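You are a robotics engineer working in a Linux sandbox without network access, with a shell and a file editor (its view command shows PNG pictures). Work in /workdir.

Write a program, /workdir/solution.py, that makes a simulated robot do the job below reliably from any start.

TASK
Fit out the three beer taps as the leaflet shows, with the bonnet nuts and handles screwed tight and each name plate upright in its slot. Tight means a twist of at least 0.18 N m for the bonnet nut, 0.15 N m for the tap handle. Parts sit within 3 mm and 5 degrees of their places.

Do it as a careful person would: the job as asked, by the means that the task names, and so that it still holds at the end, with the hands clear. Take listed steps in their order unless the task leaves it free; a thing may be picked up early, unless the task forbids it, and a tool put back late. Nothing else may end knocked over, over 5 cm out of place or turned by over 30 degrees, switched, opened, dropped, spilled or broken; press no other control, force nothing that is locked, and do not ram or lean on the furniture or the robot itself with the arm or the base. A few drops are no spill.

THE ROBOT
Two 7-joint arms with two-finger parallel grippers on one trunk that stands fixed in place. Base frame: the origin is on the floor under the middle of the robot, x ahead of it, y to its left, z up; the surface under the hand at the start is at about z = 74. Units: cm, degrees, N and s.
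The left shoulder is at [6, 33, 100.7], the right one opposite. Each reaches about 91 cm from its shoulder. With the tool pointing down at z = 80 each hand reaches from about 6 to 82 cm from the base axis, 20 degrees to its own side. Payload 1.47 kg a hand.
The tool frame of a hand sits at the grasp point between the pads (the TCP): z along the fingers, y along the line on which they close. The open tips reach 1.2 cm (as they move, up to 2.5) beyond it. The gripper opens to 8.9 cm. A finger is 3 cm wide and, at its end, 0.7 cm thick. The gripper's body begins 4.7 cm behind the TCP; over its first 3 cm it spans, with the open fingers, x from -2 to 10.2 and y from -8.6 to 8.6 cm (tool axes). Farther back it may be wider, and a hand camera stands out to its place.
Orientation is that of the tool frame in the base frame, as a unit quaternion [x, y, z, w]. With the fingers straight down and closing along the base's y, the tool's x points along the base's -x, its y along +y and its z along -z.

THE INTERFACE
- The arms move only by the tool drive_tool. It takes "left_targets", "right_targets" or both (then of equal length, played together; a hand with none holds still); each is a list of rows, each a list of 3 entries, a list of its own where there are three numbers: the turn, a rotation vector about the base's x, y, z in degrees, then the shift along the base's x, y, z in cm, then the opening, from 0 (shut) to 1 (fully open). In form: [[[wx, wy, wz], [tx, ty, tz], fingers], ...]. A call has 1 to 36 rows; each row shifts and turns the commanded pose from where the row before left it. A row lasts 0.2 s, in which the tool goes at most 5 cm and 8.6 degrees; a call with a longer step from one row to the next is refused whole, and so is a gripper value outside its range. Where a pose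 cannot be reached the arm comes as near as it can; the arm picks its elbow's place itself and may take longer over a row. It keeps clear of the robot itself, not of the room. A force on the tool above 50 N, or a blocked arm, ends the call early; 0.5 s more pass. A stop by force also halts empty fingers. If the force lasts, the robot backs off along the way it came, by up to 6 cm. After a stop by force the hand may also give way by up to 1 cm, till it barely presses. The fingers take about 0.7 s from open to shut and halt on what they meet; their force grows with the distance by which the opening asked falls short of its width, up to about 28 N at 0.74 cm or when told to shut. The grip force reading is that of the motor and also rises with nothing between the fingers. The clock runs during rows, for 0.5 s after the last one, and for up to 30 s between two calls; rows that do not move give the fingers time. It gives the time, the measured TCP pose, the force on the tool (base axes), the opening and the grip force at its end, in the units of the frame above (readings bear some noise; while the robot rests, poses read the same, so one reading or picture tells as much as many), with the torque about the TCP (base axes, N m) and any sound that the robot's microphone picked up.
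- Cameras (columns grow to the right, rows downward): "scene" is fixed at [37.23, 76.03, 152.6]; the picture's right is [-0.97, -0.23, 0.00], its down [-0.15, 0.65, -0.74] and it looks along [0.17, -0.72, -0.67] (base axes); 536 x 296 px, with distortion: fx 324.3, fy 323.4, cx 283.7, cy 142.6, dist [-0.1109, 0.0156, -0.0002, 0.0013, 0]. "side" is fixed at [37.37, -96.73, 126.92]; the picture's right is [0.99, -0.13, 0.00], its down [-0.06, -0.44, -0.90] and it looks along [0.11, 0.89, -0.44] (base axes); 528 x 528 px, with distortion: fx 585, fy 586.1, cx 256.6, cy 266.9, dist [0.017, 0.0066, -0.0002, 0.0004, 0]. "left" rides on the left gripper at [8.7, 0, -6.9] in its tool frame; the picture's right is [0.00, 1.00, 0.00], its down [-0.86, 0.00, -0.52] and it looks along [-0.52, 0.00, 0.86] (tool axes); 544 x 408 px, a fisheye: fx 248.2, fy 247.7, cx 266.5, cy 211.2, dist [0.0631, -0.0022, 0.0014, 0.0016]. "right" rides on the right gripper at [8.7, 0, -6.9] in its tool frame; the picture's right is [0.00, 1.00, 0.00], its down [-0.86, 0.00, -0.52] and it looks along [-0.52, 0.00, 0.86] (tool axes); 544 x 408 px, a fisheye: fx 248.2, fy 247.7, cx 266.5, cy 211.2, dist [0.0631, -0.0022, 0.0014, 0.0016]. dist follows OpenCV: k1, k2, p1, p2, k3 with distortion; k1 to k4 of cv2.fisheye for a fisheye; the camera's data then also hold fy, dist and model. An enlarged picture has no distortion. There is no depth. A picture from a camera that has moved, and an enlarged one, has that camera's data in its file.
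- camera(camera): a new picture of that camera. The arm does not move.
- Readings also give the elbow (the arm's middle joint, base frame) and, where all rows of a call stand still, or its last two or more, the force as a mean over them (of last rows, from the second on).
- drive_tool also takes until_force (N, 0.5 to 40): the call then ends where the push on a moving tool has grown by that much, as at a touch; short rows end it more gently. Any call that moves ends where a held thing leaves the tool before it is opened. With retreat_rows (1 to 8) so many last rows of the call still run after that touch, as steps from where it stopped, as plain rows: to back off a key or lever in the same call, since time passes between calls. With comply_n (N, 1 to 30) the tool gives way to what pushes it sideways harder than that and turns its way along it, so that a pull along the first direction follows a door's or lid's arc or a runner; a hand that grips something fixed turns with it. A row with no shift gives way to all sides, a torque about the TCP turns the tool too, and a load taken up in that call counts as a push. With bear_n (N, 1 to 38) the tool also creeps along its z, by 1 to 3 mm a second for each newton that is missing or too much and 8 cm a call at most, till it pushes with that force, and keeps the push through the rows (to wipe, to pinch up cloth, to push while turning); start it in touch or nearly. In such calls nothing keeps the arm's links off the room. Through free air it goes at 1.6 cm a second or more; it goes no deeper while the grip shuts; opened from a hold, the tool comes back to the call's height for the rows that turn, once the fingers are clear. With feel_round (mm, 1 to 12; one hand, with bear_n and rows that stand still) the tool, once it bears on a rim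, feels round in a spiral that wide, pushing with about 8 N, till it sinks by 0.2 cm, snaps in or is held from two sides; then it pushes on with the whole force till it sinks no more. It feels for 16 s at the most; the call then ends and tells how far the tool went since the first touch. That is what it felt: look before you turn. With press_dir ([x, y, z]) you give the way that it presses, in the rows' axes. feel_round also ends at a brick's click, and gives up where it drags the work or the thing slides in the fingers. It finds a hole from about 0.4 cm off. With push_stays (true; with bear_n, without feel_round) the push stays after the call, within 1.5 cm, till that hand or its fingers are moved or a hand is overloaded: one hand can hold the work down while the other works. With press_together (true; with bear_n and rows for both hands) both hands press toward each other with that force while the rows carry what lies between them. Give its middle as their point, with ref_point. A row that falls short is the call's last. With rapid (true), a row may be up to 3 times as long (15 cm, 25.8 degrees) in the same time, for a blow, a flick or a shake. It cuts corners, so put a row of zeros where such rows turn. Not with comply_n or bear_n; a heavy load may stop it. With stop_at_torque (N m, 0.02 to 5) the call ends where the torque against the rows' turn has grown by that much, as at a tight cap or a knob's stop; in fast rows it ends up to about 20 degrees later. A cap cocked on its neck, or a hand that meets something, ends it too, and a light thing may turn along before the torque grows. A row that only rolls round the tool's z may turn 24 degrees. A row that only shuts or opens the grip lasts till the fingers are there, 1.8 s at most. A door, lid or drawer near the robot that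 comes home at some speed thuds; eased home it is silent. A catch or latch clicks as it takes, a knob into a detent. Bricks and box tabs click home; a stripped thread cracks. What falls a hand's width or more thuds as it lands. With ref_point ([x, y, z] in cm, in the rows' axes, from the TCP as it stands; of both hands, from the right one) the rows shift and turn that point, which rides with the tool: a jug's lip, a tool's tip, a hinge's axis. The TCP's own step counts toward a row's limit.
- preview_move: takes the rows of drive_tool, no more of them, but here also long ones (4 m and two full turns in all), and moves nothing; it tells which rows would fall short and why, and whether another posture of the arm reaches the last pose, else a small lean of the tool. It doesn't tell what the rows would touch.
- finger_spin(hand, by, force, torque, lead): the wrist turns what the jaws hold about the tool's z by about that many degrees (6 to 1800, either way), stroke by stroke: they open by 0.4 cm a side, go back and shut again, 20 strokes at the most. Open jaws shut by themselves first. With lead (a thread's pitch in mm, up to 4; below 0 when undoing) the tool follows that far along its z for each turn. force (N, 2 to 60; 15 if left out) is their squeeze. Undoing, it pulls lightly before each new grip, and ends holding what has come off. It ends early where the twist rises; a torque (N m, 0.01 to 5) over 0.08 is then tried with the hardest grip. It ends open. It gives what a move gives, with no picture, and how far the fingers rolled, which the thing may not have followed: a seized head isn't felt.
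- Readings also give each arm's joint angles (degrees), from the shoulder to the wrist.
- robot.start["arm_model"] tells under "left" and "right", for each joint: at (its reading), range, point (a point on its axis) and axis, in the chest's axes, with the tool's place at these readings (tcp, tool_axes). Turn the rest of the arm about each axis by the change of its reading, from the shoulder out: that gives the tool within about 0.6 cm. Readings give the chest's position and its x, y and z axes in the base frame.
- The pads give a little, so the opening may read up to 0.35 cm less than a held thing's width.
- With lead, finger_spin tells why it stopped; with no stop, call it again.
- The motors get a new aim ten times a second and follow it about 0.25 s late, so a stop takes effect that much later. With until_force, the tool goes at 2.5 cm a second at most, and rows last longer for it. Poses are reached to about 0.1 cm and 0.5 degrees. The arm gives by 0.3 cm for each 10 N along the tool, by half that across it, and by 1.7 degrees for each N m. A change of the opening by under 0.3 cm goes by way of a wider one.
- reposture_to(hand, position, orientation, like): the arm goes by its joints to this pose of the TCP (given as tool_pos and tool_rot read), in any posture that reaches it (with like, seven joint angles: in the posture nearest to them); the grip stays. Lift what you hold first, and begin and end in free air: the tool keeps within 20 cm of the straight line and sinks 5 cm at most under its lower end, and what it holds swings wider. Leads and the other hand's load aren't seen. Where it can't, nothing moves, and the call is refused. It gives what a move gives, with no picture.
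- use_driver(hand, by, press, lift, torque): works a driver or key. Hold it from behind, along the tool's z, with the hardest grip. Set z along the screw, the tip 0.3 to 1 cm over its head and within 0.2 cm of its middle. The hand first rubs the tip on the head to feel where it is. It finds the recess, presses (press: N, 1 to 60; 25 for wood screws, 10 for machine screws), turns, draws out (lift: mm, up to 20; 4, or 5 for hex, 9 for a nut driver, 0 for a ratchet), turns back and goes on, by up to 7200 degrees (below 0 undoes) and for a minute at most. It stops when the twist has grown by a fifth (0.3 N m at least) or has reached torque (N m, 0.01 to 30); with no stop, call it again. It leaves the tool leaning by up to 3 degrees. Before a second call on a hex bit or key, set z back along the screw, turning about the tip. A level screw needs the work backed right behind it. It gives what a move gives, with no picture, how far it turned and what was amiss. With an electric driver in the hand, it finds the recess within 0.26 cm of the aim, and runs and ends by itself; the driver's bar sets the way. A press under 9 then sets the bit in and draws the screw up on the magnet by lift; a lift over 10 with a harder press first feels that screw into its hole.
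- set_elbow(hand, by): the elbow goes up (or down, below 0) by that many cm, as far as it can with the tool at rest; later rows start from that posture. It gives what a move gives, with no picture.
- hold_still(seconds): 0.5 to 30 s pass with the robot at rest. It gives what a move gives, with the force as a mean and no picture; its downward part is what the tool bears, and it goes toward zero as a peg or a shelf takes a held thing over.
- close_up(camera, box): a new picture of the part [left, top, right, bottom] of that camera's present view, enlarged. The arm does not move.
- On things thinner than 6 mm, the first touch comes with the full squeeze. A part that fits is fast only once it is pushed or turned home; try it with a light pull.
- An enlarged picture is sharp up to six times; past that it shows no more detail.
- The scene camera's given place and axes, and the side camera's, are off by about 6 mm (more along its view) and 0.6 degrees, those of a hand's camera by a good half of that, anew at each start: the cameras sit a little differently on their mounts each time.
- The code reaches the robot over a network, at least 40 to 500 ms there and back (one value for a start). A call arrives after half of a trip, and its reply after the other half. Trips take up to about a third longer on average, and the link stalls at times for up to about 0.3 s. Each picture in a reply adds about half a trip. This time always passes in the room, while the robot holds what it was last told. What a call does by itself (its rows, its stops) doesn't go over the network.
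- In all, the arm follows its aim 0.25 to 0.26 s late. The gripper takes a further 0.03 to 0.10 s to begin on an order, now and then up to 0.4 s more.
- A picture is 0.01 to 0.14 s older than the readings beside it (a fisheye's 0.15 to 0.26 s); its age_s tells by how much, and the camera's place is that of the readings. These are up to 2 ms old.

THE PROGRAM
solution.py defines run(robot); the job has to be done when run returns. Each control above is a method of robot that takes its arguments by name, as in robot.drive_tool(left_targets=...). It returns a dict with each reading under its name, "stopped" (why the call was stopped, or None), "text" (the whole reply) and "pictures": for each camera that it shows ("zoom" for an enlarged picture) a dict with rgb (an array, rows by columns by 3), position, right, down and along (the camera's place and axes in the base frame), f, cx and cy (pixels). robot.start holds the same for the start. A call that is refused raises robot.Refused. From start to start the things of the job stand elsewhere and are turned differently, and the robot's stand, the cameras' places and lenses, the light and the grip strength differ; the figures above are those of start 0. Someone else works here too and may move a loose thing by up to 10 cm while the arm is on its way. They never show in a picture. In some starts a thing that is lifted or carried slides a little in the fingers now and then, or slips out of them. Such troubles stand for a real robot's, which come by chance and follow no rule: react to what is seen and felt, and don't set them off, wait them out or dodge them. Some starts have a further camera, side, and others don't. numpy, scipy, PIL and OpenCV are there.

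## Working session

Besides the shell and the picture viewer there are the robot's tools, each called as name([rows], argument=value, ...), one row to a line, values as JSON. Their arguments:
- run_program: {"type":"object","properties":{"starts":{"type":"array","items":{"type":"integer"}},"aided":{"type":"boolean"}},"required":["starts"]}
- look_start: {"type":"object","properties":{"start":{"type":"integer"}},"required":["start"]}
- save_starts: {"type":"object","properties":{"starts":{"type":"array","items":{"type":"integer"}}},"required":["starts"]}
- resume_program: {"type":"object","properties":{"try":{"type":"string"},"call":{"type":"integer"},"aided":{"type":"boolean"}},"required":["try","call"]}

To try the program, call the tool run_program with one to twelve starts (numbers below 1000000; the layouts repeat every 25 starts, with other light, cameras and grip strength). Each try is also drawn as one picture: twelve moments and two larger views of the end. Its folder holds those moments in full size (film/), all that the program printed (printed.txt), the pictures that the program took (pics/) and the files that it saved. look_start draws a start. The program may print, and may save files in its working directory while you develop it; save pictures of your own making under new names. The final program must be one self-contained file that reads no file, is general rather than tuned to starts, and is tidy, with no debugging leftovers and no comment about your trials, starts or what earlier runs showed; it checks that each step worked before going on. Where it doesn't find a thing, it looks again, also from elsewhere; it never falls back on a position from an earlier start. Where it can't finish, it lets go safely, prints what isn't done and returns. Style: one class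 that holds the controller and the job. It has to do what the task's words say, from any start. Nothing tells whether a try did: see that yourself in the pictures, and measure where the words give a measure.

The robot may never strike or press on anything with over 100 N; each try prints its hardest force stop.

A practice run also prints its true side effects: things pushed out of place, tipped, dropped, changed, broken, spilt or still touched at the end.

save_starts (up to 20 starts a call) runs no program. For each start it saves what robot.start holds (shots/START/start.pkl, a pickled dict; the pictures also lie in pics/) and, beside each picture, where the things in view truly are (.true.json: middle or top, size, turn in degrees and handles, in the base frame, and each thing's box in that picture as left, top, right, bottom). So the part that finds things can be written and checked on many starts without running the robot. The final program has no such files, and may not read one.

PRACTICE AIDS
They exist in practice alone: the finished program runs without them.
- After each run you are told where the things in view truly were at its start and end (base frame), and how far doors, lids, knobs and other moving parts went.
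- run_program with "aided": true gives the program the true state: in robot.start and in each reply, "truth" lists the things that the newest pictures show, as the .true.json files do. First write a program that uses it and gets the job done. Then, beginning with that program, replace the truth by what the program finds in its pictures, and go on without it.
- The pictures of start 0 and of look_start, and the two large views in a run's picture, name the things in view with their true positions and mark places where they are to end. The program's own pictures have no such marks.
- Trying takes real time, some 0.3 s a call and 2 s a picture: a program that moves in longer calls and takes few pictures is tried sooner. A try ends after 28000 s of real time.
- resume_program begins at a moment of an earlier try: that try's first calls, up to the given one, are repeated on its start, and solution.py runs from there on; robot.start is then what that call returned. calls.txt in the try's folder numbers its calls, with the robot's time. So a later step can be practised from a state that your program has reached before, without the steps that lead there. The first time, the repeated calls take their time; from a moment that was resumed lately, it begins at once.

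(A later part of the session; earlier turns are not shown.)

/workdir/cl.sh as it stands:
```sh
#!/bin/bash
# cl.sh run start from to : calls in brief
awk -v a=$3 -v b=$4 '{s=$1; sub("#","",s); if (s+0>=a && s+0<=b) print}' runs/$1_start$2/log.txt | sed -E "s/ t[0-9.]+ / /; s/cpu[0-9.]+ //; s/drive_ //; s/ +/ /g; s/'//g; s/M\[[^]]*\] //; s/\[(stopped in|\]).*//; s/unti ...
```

```bash
cd /workdir && ./cl.sh 033 80 215 340 210 | head -150; ls runs/033_start80 | head -30
```

```text
#215 seen washer 0.99 moved [ 0.18 -0.06 0.03] [ 0. -0. 0.] true None
#215 seen washer 0.99 moved [ 0.18 -0.06 0.03] [ 0. -0. 0.] true None
#215 ===== fit_part plate green
 #216 r rows9 rel[-19.98 -12.99 34.25] z[ 0.3 0.59 -0.75] op0.0 F[-0.2, -0.7, -0.2] j[-93 57 126 139 -35 44 -15] 
 #217 repost r rows0 rel[-19.97 -12.97 34.24] z[ 0. -0. -1.] op0.0 F[0.6, 0.0, 0.2] j[ 27 -7 2 106 0 81 -37] 
 #218 r rows11 rel[ -7.2 -27.2 12.08] z[ 0. 0. -1.] op7.08 F[-0.7, -0.4, 0.7] j[ 15 16 -8 115 3 49 6] 
#219 seen plate 1.00 moved [-0.2 -0.03 -0.02] [0. 0.01 0.85] true None
 #220 r rows6 {uf: 6} rel[ -7.94 -26.75 9.48] z[-0. -0. -1.] op7.08 F[0.1, 0.1, -0.1] j[ 16 18 -8 117 3 45 5] 
 #221 r rows8 {uf: 6} rel[ -7.72 -27.17 5.32] z[ 0. 0. -1.] op7.08 F[0.2, 0.6, 0.1] j[ 15 23 -7 118 4 39 4] 
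 #222 r rows1 {uf: 6} rel[ -7.65 -27.04 5.16] z[-0. 0.01 -1. ] op7.08 F[0.1, -0.6, 0.6] j[ 14 23 -7 118 5 39 4] 
 #223 r rows1 {uf: 6} rel[ -7.74 -27.1 5.04] z[ 0. 0. -1.] op7.08 F[0.0, 0.1, 0.5] j[ 15 23 -7 118 4 39 4] 
 #224 r rows1 rel[ -7.74 -27.11 5.05] z[ 0. 0. -1.] op5.99 F[0.2, 0.2, 0.6] j[ 15 23 -7 118 4 39 4] 
 #225 r rows4 {uf: 12} rel[ -7.74 -27.01 8.91] z[ 0. 0. -1.] op5.99 F[0.1, 0.1, -0.2] j[ 15 19 -8 117 4 44 4] 
 #226 r rows15 rel[-0.37 -0.74 20.84] z[ 0. -0. -1.] op0.01 F[-1.0, 0.1, -1.0] j[31 45 -3 55 2 80 28] SR 13 : the held thing left the tool; 
#226 SETBACK the plate slipped out
 #227 r rows4 rel[-0.21 -1. 25.91] z[ 0.01 0. -1. ] op0.01 F[0.4, 0.3, -0.4] j[31 48 -3 41 2 90 28] 
 #228 r rows9 rel[-10.13 0.05 17.5 ] z[ 0.83 0. -0.56] op0.01 F[-1.2, -0.9, 0.9] j[ 68 15 -28 123 -92 28 124] 
#230 seen plate 0.13 moved [-0.02 0.06 -0.15] [-0.37 -0.14 -0.01] true None
 #231 r rows16 rel[-30.6 -52.83 32.13] z[ 0. -0. -1.] op0.01 F[0.2, 0.3, 0.4] j[ 48 -59 -49 124 -41 100 9] 
 #232 l rows12 rel[-13.82 10.92 21.06] z[ 0.55 -0.31 -0.78] op0.0 F[0.5, 0.0, -0.4] j[ 42 -11 -17 150 2 2 0] 
 #234 l rows6 rel[-13.84 -3.4 21.92] z[ 0.57 0.06 -0.82] op0.0 F[0.1, 0.0, 1.0] j[ 21 8 26 117 -49 43 59] 
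 #236 l rows6 rel[-1.1 -3.35 27.3 ] z[ 0.26 0.03 -0.96] op0.0 F[0.2, 0.8, -0.4] j[ 19 34 24 69 -25 70 21] 
 #238 l rows6 rel[-1.48 11.09 26.52] z[ 0.27 -0.27 -0.92] op0.0 F[-0.5, 0.1, -0.9] j[-10 13 29 104 6 45 -1] 
 #240 l rows12 rel[-27.06 42.54 25.64] z[ 0.5 -0.11 -0.86] op0.0 F[0.4, 0.8, 0.3] j[-24 -48 -4 160 23 46 -51] 
 #242 l rows9 rel[-26.69 12.42 25.03] z[ 0.56 -0.01 -0.83] op0.0 F[-0.2, 0.4, -0.1] j[-14 -59 52 156 40 42 6] 
 #244 l rows6 rel[-10.71 6.82 26.64] z[ 0.36 -0. -0.93] op0.0 F[0.5, 0.4, -0.3] j[-64 -27 85 116 24 48 12] 
 #246 l rows6 rel[ 2.93 11.87 28.21] z[ 0.36 -0. -0.93] op0.0 F[-0.5, -1.0, -0.2] j[-110 -34 114 90 32 56 1] 
 #248 l rows9 rel[ 0.44 40.56 28.9 ] z[ 0.31 0.01 -0.95] op0.0 F[-0.3, 0.3, 0.0] j[-129 -23 110 100 31 57 -28] 
 #250 l rows7 rel[-18.77 40.57 33.74] z[ 0.31 0.01 -0.95] op0.0 F[0.7, -0.8, -0.4] j[-69 -40 40 129 36 70 -42] 
 #251 repost l rows0 rel[-18.75 40.57 33.74] z[-0. -0. -1.] op0.0 F[0.7, 0.2, 0.9] j[-12 -14 -1 113 0 81 -12] 
 #252 l rows6 rel[-30.73 51.27 31.78] z[-0. 0. -1.] op0.0 F[-0.6, -0.3, 0.1] j[-19 -28 -12 128 -6 80 -29] 
 #253 r rows7 rel[-26.84 -40.28 25.47] z[ 0.5 -0.02 -0.87] op0.01 F[0.5, 0.1, 0.4] j[ 38 -75 -42 161 -55 63 40] 
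 #255 r rows9 rel[-26.49 -11.77 25.25] z[ 0.56 -0. -0.83] op0.01 F[0.4, -0.4, -0.5] j[ 63 -34 -17 151 -48 48 77] 
 #257 r rows6 rel[-10.85 -5.69 26.21] z[ 0.36 0. -0.93] op0.01 F[0.1, -0.3, -0.3] j[ 66 4 -32 114 -13 46 42] 
 #259 r rows6 rel[ 3.3 -11.64 28.64] z[ 0.36 -0. -0.93] op0.01 F[0.2, -0.7, 0.2] j[ 50 24 -35 86 8 53 16] 
 #261 r rows9 rel[ 1.11 -39.9 28.32] z[ 0.31 0. -0.95] op0.01 F[0.1, 0.0, 1.3] j[ 28 13 -38 100 13 52 -15] 
 #263 r rows8 rel[-14.22 -33.39 8.31] z[ 0.83 0. -0.56] op0.01 F[-0.6, 0.8, 0.1] j[ 129 -43 -124 162 17 -70 -37] 
 #266 r rows8 rel[-12.21 -39.16 6.98] z[ 0.68 0.59 -0.43] op0.01 F[0.4, 1.5, -0.5] j[ 74 -76 -115 147 -33 0 -28] 
#268 seen plate 1.00 moved [-0.34 -2.61 3. ] [ -8.25 124.56 124.49] true None
#268 seen plate 1.00 moved [-0.34 -2.61 3. ] [ -8.25 124.56 124.49] true None
#268 free plate [ -4.4 -33.11 3.59]
 #269 r rows9 rel[-18.98 -39.07 34.02] z[ 0.68 0.59 -0.43] op0.01 F[0.0, -0.1, -0.5] j[ 44 -75 -62 153 -21 32 -1] 
 #270 repost r rows0 rel[-18.99 -39.04 33.99] z[ 0.01 -0. -1. ] op0.01 F[0.3, -0.7, -0.3] j[ -7 -16 0 114 0 81 -6] 
 #271 r rows9 rel[ -4.73 -33.38 11.57] z[-0.01 0. -1. ] op7.09 F[-0.7, 0.0, 0.1] j[ -2 21 3 109 -1 50 0] 
#272 seen plate 1.00 moved [-0.01 -0. -0.04] [-0.09 1.02 1.31] true None
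 #273 r rows6 {uf: 6} rel[ -5.09 -32.95 8.76] z[ 0. -0. -1.] op7.09 F[-0.6, -0.3, 0.7] j[ -2 22 3 112 -2 46 0] 
 #274 r rows8 {uf: 6} rel[ -5.11 -33.07 4.77] z[-0. -0. -1.] op7.09 F[0.0, -0.2, 0.6] j[ -2 27 3 113 -2 41 1] 
 #275 r rows1 {uf: 6} rel[ -4.9 -33.11 4.48] z[-0. -0. -1.] op7.09 F[-0.3, -0.1, -0.5] j[ -2 27 3 112 -2 40 0] 
 #276 r rows1 {uf: 6} rel[ -4.97 -33.08 4.35] z[ 0.01 0. -1. ] op7.09 F[0.1, 0.1, -0.7] j[ -2 27 3 113 -2 39 0] 
 #277 r rows1 rel[ -4.96 -33.09 4.35] z[ 0.01 0. -1. ] op6.0 F[0.5, -0.4, -0.8] j[ -2 27 3 113 -2 39 0] 
 #278 r rows4 {uf: 12} rel[ -4.92 -33.1 8.36] z[ 0.01 0. -1. ] op6.0 F[-0.6, -0.2, -0.1] j[ -2 23 3 112 -2 45 0] 
 #279 r rows11 rel[-23.38 -12.09 6.69] z[ 0.02 0. -1. ] op6.0 F[-0.7, -0.1, 0.0] j[ 17 6 15 141 -4 33 33] 
#280 seen plate held 0.99 moved [0.01 0.06 0.1 ] [-0.24 -0.9 -0.22] true None
 #281 r rows1 {uf: 6} rel[-23.4 -12.22 6.71] z[ 0.01 0.01 -1. ] op6.0 F[1.1, 0.4, -0.5] j[ 17 6 15 141 -2 33 32] 
 #282 r rows12 {uf: 3} rel[-23.54 -12.26 4.74] z[ 0.01 0.01 -1. ] op6.0 F[0.1, -0.1, -0.1] j[ 17 9 14 141 -4 30 33] SR 9 : the force on the tool changed by as much as was asked; the commanded pose now lies on t
 #283 r rows1 rel[-23.55 -12.26 4.73] z[ 0.01 0.01 -1. ] op7.09 F[0.9, 0.7, -1.2] j[ 17 9 14 141 -4 30 33] 
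 #284 r rows4 rel[-23.43 -12.2 9.68] z[ 0.01 0.01 -1. ] op7.09 F[0.6, 0.2, 0.2] j[ 16 1 15 140 0 38 31] 
#284 free plate [-22.92 -12.14 3.01]
 #285 r rows4 rel[-22.12 -12.16 13.73] z[-0.24 -0.01 -0.97] op7.09 F[-0.5, 0.1, 0.1] j[ 14 8 14 122 5 63 26] 
 #288 r rows32 rel[-26.11 -7.43 12.46] z[ 0.39 -0.32 -0.86] op7.09 F[-0.3, 0.7, 0.3] j[ 24 1 28 137 -41 51 -153] 
#290 seen plate 0.98 moved [-0.02 -0.58 0.1 ] [-0.24 0.27 0.23] true None
#290 seen plate 0.98 moved [-0.02 -0.58 0.1 ] [-0.24 0.27 0.23] true None
 #291 r rows10 rel[-23.06 -12.72 10.89] z[-0. -0. -1.] op7.09 F[-0.8, -0.4, -0.5] j[ 14 0 17 138 0 42 -150] 
#292 seen plate 0.97 moved [ 0.11 -0.01 -0.19] [ 0.63 0.02 -0.03] true None
 #293 r rows6 {uf: 6} rel[-22.9 -12.72 8.17] z[ 0. -0.01 -1. ] op7.09 F[-0.1, 0.4, -0.1] j[ 14 4 17 139 -3 37 -148] 
 #294 r rows8 {uf: 6} rel[-22.56 -12.7 4.5 ] z[ 0. -0.01 -1. ] op7.07 F[0.4, 0.5, 3.2] j[ 15 10 16 139 -6 31 -146] 
 #295 r rows2 {uf: 6} rel[-22.49 -12.64 4.51] z[ 0.01 -0.01 -1. ] op7.07 F[-0.1, -0.2, 2.5] j[ 15 10 16 139 -7 31 -146] SR 2 : the force on the tool changed by as much as was asked; the commanded pose now lies 
 #296 r rows13 {uf: 15} rel[-22.84 -12.74 10.87] z[-0.01 0. -1. ] op7.09 F[0.0, -0.9, 0.1] j[ 14 1 17 138 0 42 -151] 
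#296 SETBACK the fingers met something beside the plate
#296 free plate [-22.85 -12.73 2.93]
 #297 r rows15 rel[-15.38 -17.39 8.75] z[-0.68 0.31 -0.66] op7.09 F[0.4, 1.0, 0.1] j[ 4 42 6 86 21 94 -110] 
 #300 r rows12 rel[-24.68 -16.47 13.3 ] z[ 0.3 0.23 -0.92] op7.09 F[0.1, -0.2, 0.0] j[ 12 -20 18 161 31 17 -141] 
#302 seen plate 0.96 moved [-0.09 -0.06 0.12] [-0.24 -0.3 0.02] true None
#302 seen plate 0.96 moved [-0.09 -0.06 0.12] [-0.24 -0.3 0.02] true None
 #303 r rows12 rel[-30.49 -53.16 31.78] z[ 0. -0. -1.] op7.09 F[-0.3, 0.2, 0.2] j[ -27 -27 -5 128 -2 79 -122] 
 #304 l rows18 rel[-23.21 -12.84 10.52] z[ 0. 0. -1.] op7.1 F[0.6, -0.9, -0.2] j[ 22 32 35 101 -22 54 67] 
#305 seen plate 0.98 moved [-0.1 0.1 -0.1] [-0.01 0.27 0.19] true None
 #306 l rows5 {uf: 6} rel[-22.89 -12.68 8.51] z[ 0. 0. -1.] op7.1 F[-0.4, -0.3, -0.1] j[ 21 34 36 101 -25 52 69] 
 #307 l rows9 {uf: 6} rel[-23.07 -12.83 4.48] z[ 0. -0.01 -1. ] op7.2 F[0.0, -0.2, 4.9] j[ 23 38 33 103 -27 47 71] 
 #308 l rows2 {uf: 6} rel[-22.8 -13.1 4.28] z[ 0. -0.01 -1. ] op7.28 F[1.6, -2.1, 8.2] j[ 23 39 33 102 -27 47 70] 
 #309 l rows2 {uf: 6} rel[-22.71 -13.12 4.34] z[-0. -0. -1.] op7.19 F[0.8, 0.2, 3.9] j[ 23 39 33 101 -27 48 70] SR 2 : the force on the tool changed by as much as was asked; the commanded pose now lies on the r
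 #310 l rows13 {uf: 15} rel[-23.06 -12.64 10.54] z[-0. 0.02 -1. ] op7.13 F[-0.2, -0.6, -1.0] j[ 22 32 35 100 -22 56 68] 
#310 SETBACK the fingers met something beside the plate
#310 free plate [-23.06 -12.7 2.94]
 #311 l rows10 rel[-33.05 -12.85 7.41] z[ 0.83 -0. -0.56] op7.13 F[0.3, 0.3, 0.0] j[ 60 25 20 125 -85 63 143] 
 #314 l rows18 rel[-30.92 51.03 31.75] z[ 0.01 0.01 -1. ] op7.13 F[-0.4, 0.6, 0.5] j[ 44 -57 -48 125 -39 97 6] 
 #315 r rows12 rel[-18.16 -18.29 11.02] z[-0.49 0.35 -0.8 ] op7.09 F[1.2, -0.3, -0.3] j[ -7 23 17 110 20 75 -73] 
#317 seen plate 0.97 moved [ 0.06 -0.07 0.05] [ 0.11 -0.15 0.05] true None
#317 seen plate 0.97 moved [ 0.06 -0.07 0.05] [ 0.11 -0.15 0.05] true None
 #318 r rows13 rel[-23.3 -12.78 10.98] z[ 0. 0. -1.] op7.09 F[0.4, 0.0, 0.2] j[ 12 -1 19 139 0 41 29] 
#319 seen plate 0.98 moved [-0.01 0.04 -0.03] [-0.17 0.05 0.03] true None
 #320 r rows6 {uf: 6} rel[-23. -12.66 8.34] z[ 0. 0. -1.] op7.09 F[-0.1, 0.2, 0.0] j[ 12 4 19 139 -2 37 31] 
 #321 r rows9 {uf: 6} rel[-22.9 -12.64 4.58] z[-0. 0. -1.] op7.09 F[-0.3, 1.2, 1.1] j[ 12 10 18 140 -5 31 33] SR 9 : the force on the tool changed by as much as was asked; the commanded pose now lies on the row
 #322 r rows13 {uf: 15} rel[-23.1 -12.97 10.79] z[-0. 0.01 -1. ] op7.09 F[1.0, 0.0, 0.5] j[ 12 0 19 139 0 41 28] 
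#322 SETBACK the fingers met something beside the plate
#322 free plate [-23.01 -12.72 2.97]
 #323 r rows4 rel[-22.19 -12.68 13.84] z[-0.24 -0. -0.97] op7.09 F[-0.1, 0.3, 0.2] j[ 10 7 18 122 5 63 25] 
 #326 r rows32 rel[-26.1 -7.87 12.2 ] z[ 0.39 -0.31 -0.87] op7.09 F[0.1, 0.0, 0.0] j[ 21 1 30 137 -41 50 -153] 
#328 seen plate 0.97 moved [ 0.04 -0. 0.13] [-0.26 0.09 -0.23] true None
#328 seen plate 0.97 moved [ 0.04 -0. 0.13] [-0.26 0.09 -0.23] true None
 #329 r rows36 rel[-29.72 -44.08 28.22] z[ 0.08 -0.07 -0.99] op7.09 F[0.2, 0.5, 1.0] j[-43 -42 20 143 12 72 18] 
 #330 r rows11 rel[-30.56 -52.74 32.05] z[-0.01 0. -1. ] op7.09 F[0.3, -0.4, -0.8] j[-67 -31 25 127 13 82 73] 
 #331 l rows36 rel[-22.9 -12.82 21.92] z[ 0. -0. -1.] op7.13 F[-0.7, 1.2, 0.3] j[ 76 22 -30 92 12 68 -135] 
 #332 l rows5 rel[-22.89 -12.87 11.08] z[ 0. -0. -1.] op7.13 F[-1.2, 0.8, -0.7] j[ 75 30 -28 101 16 54 -138] 
#333 seen plate 0.98 moved [ 0.13 0. -0.2 ] [ 0.54 -0.07 0.02] true None
 #334 l rows6 {uf: 6} rel[-22.85 -12.59 8.01] z[ 0. -0. -1.] op7.13 F[-0.1, 0.0, -0.3] j[ 75 32 -28 102 19 50 -140] 
 #335 l rows8 {uf: 6} rel[-22.85 -12.83 4.49] z[ 0. -0.01 -1. ] op7.17 F[0.5, 0.1, 4.5] j[ 73 36 -25 103 21 45 -141] 
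 #336 l rows2 {uf: 6} rel[-22.55 -12.89 4.39] z[-0. -0.02 -1. ] op7.17 F[0.3, 1.3, 1.8] j[ 72 36 -24 103 21 45 -142] SR 2 : the force on the tool changed by as much as was asked; the commanded pose now lies on 
 #337 l rows13 {uf: 15} rel[-22.86 -12.77 10.62] z[ 0. -0. -1.] op7.14 F[0.7, -0.1, -0.4] j[ 74 29 -26 101 16 53 -138] 
#337 SETBACK the fingers met something beside the plate
#337 ===== fit_part plate blue
 #338 l rows36 rel[-29.75 41.97 28.93] z[ 0.01 -0. -1. ] op7.14 F[0.4, -0.7, 0.0] j[ 18 -40 -28 137 -18 80 102] 
 #339 l rows8 rel[-30.89 51.18 32.11] z[ 0. 0. -1.] op7.14 F[0.1, 0.1, 0.3] j[ 4 -33 -29 127 -16 82 131] 
 #340 r rows17 rel[ -2.11 -32.1 12. ] z[-0. 0. -1.] op7.09 F[0.1, 0.2, -0.1] j[-35 32 43 101 -26 57 19] 
calls.txt
ck215.pkl
ck337.pkl
ck354.pkl
ck368.pkl
ck387.pkl
ck405.pkl
ck423.pkl
ck479.pkl
ck530.pkl
ck586.pkl
ck604.pkl
ck61.pkl
ck619.pkl
ck635.pkl
ck679.pkl
ck722.pkl
film
film.png
log.pkl
log.txt
ov
pics
printed.txt
solution.py
```

```bash
cd /workdir && grep -n "    def \|^class \|^def " job.py | awk '{printf "%s ", $0; if (NR%1==0) print ""}' | sed -E 's/ +def //; s/\(self,? ?/(/' | cut -c1-110
```

```text
98:class TapFitter: 
104:__init__(robot): 
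135:turn(vector): 
143:turn_of(matrix): 
148:pose(position=(0, 0, 0), axes=np.eye(3)): 
154:carry(pose, points): 
158:unit(vectors): 
161:shifted(pose, by): 
164:spun(pose, toward): 
169:downward(yaw, pitch=0.0, roll=0.0): 
173:swing(start, end): 
180:forward(hand, angles): 
191:solve(hand, pose, angles, rounds=6, elbow_pull=0.0, reach=REACH): 
207:within_limits(hand, angles, margin=6.0): 
211:posture(hand, pose, margin=10.0): 
226:line(start, end, extra_twist=0, step=4.5, turn=8.0): 
236:can_follow(hand, poses, shapes): 
251:tool(hand): 
254:joints(hand): 
257:call(name, **arguments): 
266:follow(hand, poses, opening=None, **options): 
279:grip(hand, opening): 
282:creep(hand, goal, force=6, step=0.5): 
286:settle(hand, goal, tolerance=0.12): 
297:roll(hand, degrees, step=23.0, **options): 
307:picture(hand, data): 
318:mounted(view): 
325:snapshot(hand): 
328:close_up(hand, point, radius): 
339:project(view, points): 
349:viewpoints(eye, target): 
359:box(centre, half, axes=np.eye(3)): 
362:rod(start, end, radius): 
370:placed(pose, shapes): 
373:skin(shape, spacing): 
383:tip(opening): 
387:hand_shapes(opening): 
409:hand_mask(view): 
424:grid(low, high, height, cell): 
429:sample(image, pixels, mode=cv2.INTER_LINEAR): 
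432:develop(view): 
444:occlude(views, shapes, blank=False): 
459:seen(view, points, pixels): 
465:overhead(views, points, name): 
477:likeness(colours, name): 
486:grounded(points, part=None): 
499:spot(views, patches, yaws, area, count=1, part=None): 
528:framed(name, rise, half_x, half_y, gap, rim, weight=1.0): 
534:tap_shapes(): 
546:find_block(views): 
553:find_furniture(views): 
575:part_shapes(kind): 
584:part_cloud(kind, pose): 
587:patterns(part): 
608:candidates(views, part, area, count=1): 
614:find_parts(views): 
629:strokes(starts, ends, spacing): 
638:prism_edges(corners, height, eye, spacing): 
647:lathe_edges(profile, eye, spacing): 
667:rectangle(half_x, half_y): 
670:block_edges(eye): 
679:visible_edges(view, pose, edges): 
689:contrasts(view): 
696:match(view, pose, edges, reach): 
717:fit(views, edges, place, spread, reaches, matches=None): 
723:misses(trial): 
745:search(views, edges, poses, step): 
759:nudged(pose, shift, turn=(0, 0, 0)): 
762:around(pose, reach, step, yaws=(0,)): 
768:calibrate(views, rough): 
770:place(values): 
787:obstacles(without=(), skip=()): 
795:distances(points, shapes, far=3.0): 
818:hand_cloud(opening): 
826:moving_cloud(hand): 
833:clearances(cloud, poses, shapes, far=3.0): 
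839:within_reach(hand, pose, spare=0.6): 
847:routes(hand, start, goal): 
859:plan_route(hand, goal, onward=None): 
883:go_to(hand, goal, onward=None): 
890:travel(hand, goal, rows): 
898:is_parked(hand): 
901:park(hand): 
909:travel_to_any(hand, poses, down=0.0): 
918:unwind(hand): 
924:rise(hand): 
935:reposture(hand, goal=None): 
948:swing_to_any(hand, poses, margin): 
960:view_from(hand, eye, target, yaw=None): 
974:wide_view(hand): 
977:survey(): 
1003:note_fixtures(views): 
1009:table_area(): 
1012:views_of_block(hand, shift): 
1023:make_way(hand): 
1027:part_edges(kind, eye): 
1045:edges_of(kind, above=-1.0): 
1047:edges(eye): 
1053:height(kind): 
1056:middle(part, pose=None): 
1060:stance(part): 
1067:stood(part, axes, ground): 
1072:guesses(part, eye, any_way): 
1086:portrait(hand, part): 
1092:measure(views, part, any_way=False): 
1094:edges_at(pose): 
1097:searched(guess, reach, step, yaws): 
1102:fitted(near, views, wide=False): 
1125:measure_held(hand): 
1134:slid(pose, shift, turn): 
1137:refined(near): 
1159:seen_at(view, part, pose, edges, share): 
1162:face(part, unlike=()): 
1184:inspect(part): 
1194:locate(part): 
1215:rule_out(part): 
1221:search_views(near): 
1240:grasp_pose(axes, width, floor): 
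1247:holds_on(part, anywhere): 
1261:grasps(part, holds): 
1290:backed(pose, by): 
1293:gaps(cloud, poses, moves, shapes): 
1306:free_grasps(part, shapes, holds): 
1320:end_on(part, grasp): 
1324:lift_path(part, grasp, shapes): 
1334:placings(hand, part, in_hand, target): 
1351:can_place(hand, part, in_hand, target): 
1355:has_failed(part, hand, pose): 
1358:transfers(part, target, shapes=None): 
1380:seat(kind, tap): 
1388:room(part, poses): 
1397:open_places(part, away_from=()): 
1413:open_place(part, axes, yaws, away_from, drop=0.0): 
1430:holds(hand): 
1434:fetch(part, target): 
1447:seize(part, plans): 
1462:hover(plans, opening): 
1475:adjusted(hand, part, pose): 
1486:approach(hand, part, goal): 
1496:take(hand, part, grasp): 
1513:width_at(part, grasp): 
1520:let_go(hand): 
1526:back_away(hand): 
1532:bring(hand, target, aside=0 * Z): 
1547:put_on(hand, target): 
1567:put_down(hand, target): 
1579:note(*words): 
1584:leaning(): 
1589:touches(part): 
1602:hooks(part, direction): 
1618:clear_contacts(contacts, shapes, count): 
1631:slides(part): 
1648:drags(part): 
1665:drag(part): 
1684:rail_way(rail, side, stages): 
1696:withdrawals(rail): 
1727:withdraw(rail): 
1738:is_low(part): 
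1741:move_aside(part, away_from=()): 
1751:set_aside(hand, place): 
1754:way_out(part, gone): 
1765:free(part): 
1791:wrist_room(hand, angles=None): 
1797:screw(part, entry): 
1825:tested(hand, part): 
1828:come_over(place, opening): 
1840:sits(hand, part): 
1848:confirm(part, hand=None): 
1858:lose(part, near): 
1862:take_hold(hand, part, place): 
1873:choose_part(kind, tap): 
1879:clear_the_way(behind): 
1885:keep_clear(part): 
1903:fit_part(part, tap): 
1924:recover(): 
1942:lower(hand): 
1948:attempt(step, *arguments, tries=5): 
1960:steps(): 
1964:work(): 
1993:def run(robot): 
```

```bash
cd /workdir && sed -n '1,133p' job.py
```

```text
"""Fit out three beer taps: rail, name plates, ball washers, bonnet nuts, collars and handles.

Lengths are in cm, angles in degrees, and poses are 4 x 4 matrices in the base frame.
"""
import contextlib
import itertools
import math
from collections import namedtuple
from types import SimpleNamespace

import cv2
import numpy as np
from scipy.ndimage import gaussian_filter1d
from scipy.spatial.transform import Rotation

HANDS = ("left", "right")
SIDE = {"left": 1, "right": -1}
X, Y, Z = IDENTITY = np.eye(3)
FULL_OPENING = 8.88
MOUNT = np.array([8.68, 0.0, -7.0])
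LENS_AXES = np.array([[0.0, 1.0, 0.0], [-0.856, 0.0, -0.517], [-0.517, 0.0, 0.856]])
# The wrist lies behind the TCP and beside the tool's axis, needs so much room, and gets so far from the shoulder.
WRIST_BACK, WRIST_ASIDE, WRIST_ROOM, REACH = 24.7, 7.6, 7.0, 64.2

TABLE = 74.0
WORKSPACE = ((20, -65), (95, 80))
FAR = 999.0

# The block's frame has its origin on the table under its middle; the taps point along -x.
BLOCK = np.array([2.68, 16.9, 5.0])
DOWEL = np.array([0.0, 15.2, 11.2])
LEVER = np.array([-7.9, 0.0, 13.0])
CHANNEL = -6.5
TABLE_EDGE = -31.0
TAPS = {"red": 10.0, "green": 0.0, "blue": -10.0}
PEG_BOARD = np.array([6.0, 8.0, 0.45])
PEG = np.array([3.7, 5.3, 3.0])
RACK = np.array([6.5, 9.0, 0.3])

RINGS = ("washer", "nut", "collar")
ORDER = ("rail", "plate", *RINGS, "handle")

# Half sizes of the flat parts, and radius and height along the profile of the turned ones.
BOXES = {"rail": np.array([2.7, 17.4, 0.8]), "plate": np.array([0.25, 3.0, 3.0])}
PROFILES = {
    "washer": np.array([(0.55, 0.4), (0.55, 0), (0.84, 0), (0.84, 0.77), (0.55, 0.77), (0.55, 0.4)]),
    "collar": np.array([(0.55, 0.5), (0.55, 0), (0.93, 0), (0.93, 1.08), (0.55, 1.08), (0.55, 0.5)]),
    "nut": np.array([(1.14, 1.0), (1.14, 0), (1.34, 0), (1.34, 1.6), (1.1, 2.0), (0.56, 2.0), (0.56, 1.0)]),
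    "handle": np.array([(0.5, 0), (0.94, 0), (0.94, 1.6), (1.04, 2.4), (0.93, 3.3), (1.06, 5.0), (1.26, 6.8), (1.4, 7.8),
                        (1.39, 8.6), (1.18, 9.2), (0.8, 9.5), (0, 9.5)])}
PLATE_CORNER = 1.8
# The turns in which a part can rest: upright, lying, and those that only lead to upright by way of lying.
RESTS = {"rail": [0 * Z], "plate": [0 * Z, Y * 90, X * 90, X * 180], "washer": [0 * Z, Y * 90], "collar": [0 * Z, Y * 90],
         "nut": [0 * Z, Y * 90, Y * 180], "handle": [0 * Z, Y * 86.5]}

# For each kind of part: its width between the pads, the height on it at which they hold and the least that they may
# reach, the radius of a close look, the point to watch while it is held, the share of its edges that a picture has to
# bear out while it is loose and once it is seated, where its foot is put, and the push for that.
Kind = namedtuple("Kind", "width hold floor view watch sure seated seat push")
KINDS = {
    "rail": Kind(5.4, 0.8, 0.15, 12.0, Z * 1.6, 0.65, 0.65, np.array([0, 0, 10.0]), 12),
    "plate": Kind(6.0, 3.8, 2.3, 5.0, Z * 2.5, 0.55, 0.55, np.array([0, 0, 10.0]), 8),
    "washer": Kind(1.7, 0.45, 0.12, 2.5, Z * 0.4, 0.6, 0.55, np.array([LEVER[0], 0, 8.8]), 8),
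    "nut": Kind(2.7, 0.9, 0.3, 3.0, Z * 1.0, 0.6, 0.6, np.array([LEVER[0], 0, 8.65]), 8),
    "collar": Kind(1.87, 0.6, 0.2, 2.5, Z * 0.5, 0.72, 0.55, np.array([LEVER[0], 0, 9.95]), 8),
    "handle": Kind(2.8, 8.1, 5.0, 6.0, Z * 4.5, 0.68, 0.68, np.array([LEVER[0], 0, 11.7]), 4)}

# For each thread: the TCP's height over the foot while turning, the pitch, the turns to the seat, and the twist asked.
Thread = namedtuple("Thread", "grip pitch turns tight")
THREADS = {"nut": Thread(2.9, 0.108, 6.1, 0.18), "handle": Thread(8.5, 0.155, 4.1, 0.15)}
# The squeeze and the twist over and above that, for one try after the other: a weak grip slips before the higher ones.
TIGHTENING = [(15, 0.1), (60, 0.08), (60, 0.05), (60, 0.04), (60, 0.04), (60, 0.03)]

# A way to get at a part: the hand, the tool's pose at the part, and the tool's shift or the part's poses that follow.
Plan = namedtuple("Plan", "hand pose shift way", defaults=(None, ()))

HOVER = 7.0
SLACK = 1.1
PARKING = np.array([34.0, 52.0, 106.0])

# Camera stations of the left hand (the right one's are mirrored): eye, target and the turn of the hand to prefer.
STATIONS = [((38, 42, 113), (42, 42, 74), 120), ((72, 42, 115), (70, 42, 74), 180),
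            ((74, 13, 115), (70, 13, 74), 150), ((38, 11, 113), (44, 11, 74), 70)]
# The same in the block's frame.
BLOCK_STATIONS = [((-24, 6, 26), (-5, 3, 7), 60), ((2, 4, 36), (-2, 5, 10), 180), ((-10, 24, 30), (-3, 8, 10), -90)]
SEARCH_STATIONS = [((-24, 42, 36), (-18, 40, 0)), ((-24, 12, 36), (-16, 12, 0)), ((-6, 6, 36), (-6, 6, 0)),
                   ((8, 12, 38), (8, 12, 0)), ((6, 40, 38), (4, 40, 0))]

# Against the table top: hue, its spread, least and most strength, least and most brightness.
COLOURS = {
    "red": (5, 20, 0.22, 9, -9, 9), "green": (-163, 30, 0.16, 9, -9, 9), "blue": (115, 25, 0.33, 9, -9, 9),
    "orange": (-30, 20, 0.22, 9, -9, 9), "brass": (-72, 24, 0.24, 9, -9, 0), "oak": (-66, 22, 0.09, 0.3, -0.6, 9),
    "walnut": (72, 24, 0.07, 0.25, -0.9, 0.1), "steel": (120, 30, 0.09, 0.35, -0.75, 9),
    "paper": (120, 30, 0.08, 0.35, -0.4, 9), "black": (115, 55, 0.05, 0.4, -9, -0.6),
    "pale": (0, 999, 0, 0.1, 0.2, 9), "table": (0, 999, 0, 0.06, -9, 9)}


class TapFitter:
    """The controller and the job."""

    class Setback(Exception):
        """A step did not work as planned."""

    def __init__(self, robot):
        self.robot = robot
        self.reading = robot.start
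        self.mount_error = {hand: np.zeros(6) for hand in HANDS}
        self.opening = {hand: min(FULL_OPENING, self.reading[hand + "_opening"]) for hand in HANDS}
        self.lens = {hand: robot.start["pictures"][hand] for hand in HANDS}
        chest = self.pose(self.reading["chest position"], np.array(self.reading["chest axes"]).T)
        self.arm = {}
        for hand, model in robot.start["arm_model"].items():
            self.arm[hand] = SimpleNamespace(
                at=np.array(model["at"]), limits=np.array(model["range"]),
                points=self.carry(chest, np.array(model["point"])),
                axes=np.array(model["axis"]) @ chest[:3, :3].T,
                tool=chest @ self.pose(model["tcp"], np.array(model["tool_axes"]).T))
        self.table_colours = {hand: [] for hand in HANDS}
        self.hand_clouds = {}
        self.random = np.random.default_rng(0)
        self.block = None
        self.load = {hand: None for hand in HANDS}
        self.table = self.box([50, 0, TABLE - 5], [80, 90, 5])
        self.slots = []
        self.fixtures = {}
        kinds = [(kind, colour) for kind in ("plate", "handle") for colour in TAPS] + [("rail", "oak")]
        kinds += [("washer", "orange"), ("nut", "steel"), ("collar", "black")] * 3
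        self.parts = [SimpleNamespace(kind=kind, colour=colour, pose=None, inspected=False, not_at=[], failed=[],
                                      fitted=False, given_up=False, turned=0.0, near=None)
                      for kind, colour in kinds]

    # ------------------------------------------------------------------ geometry
```

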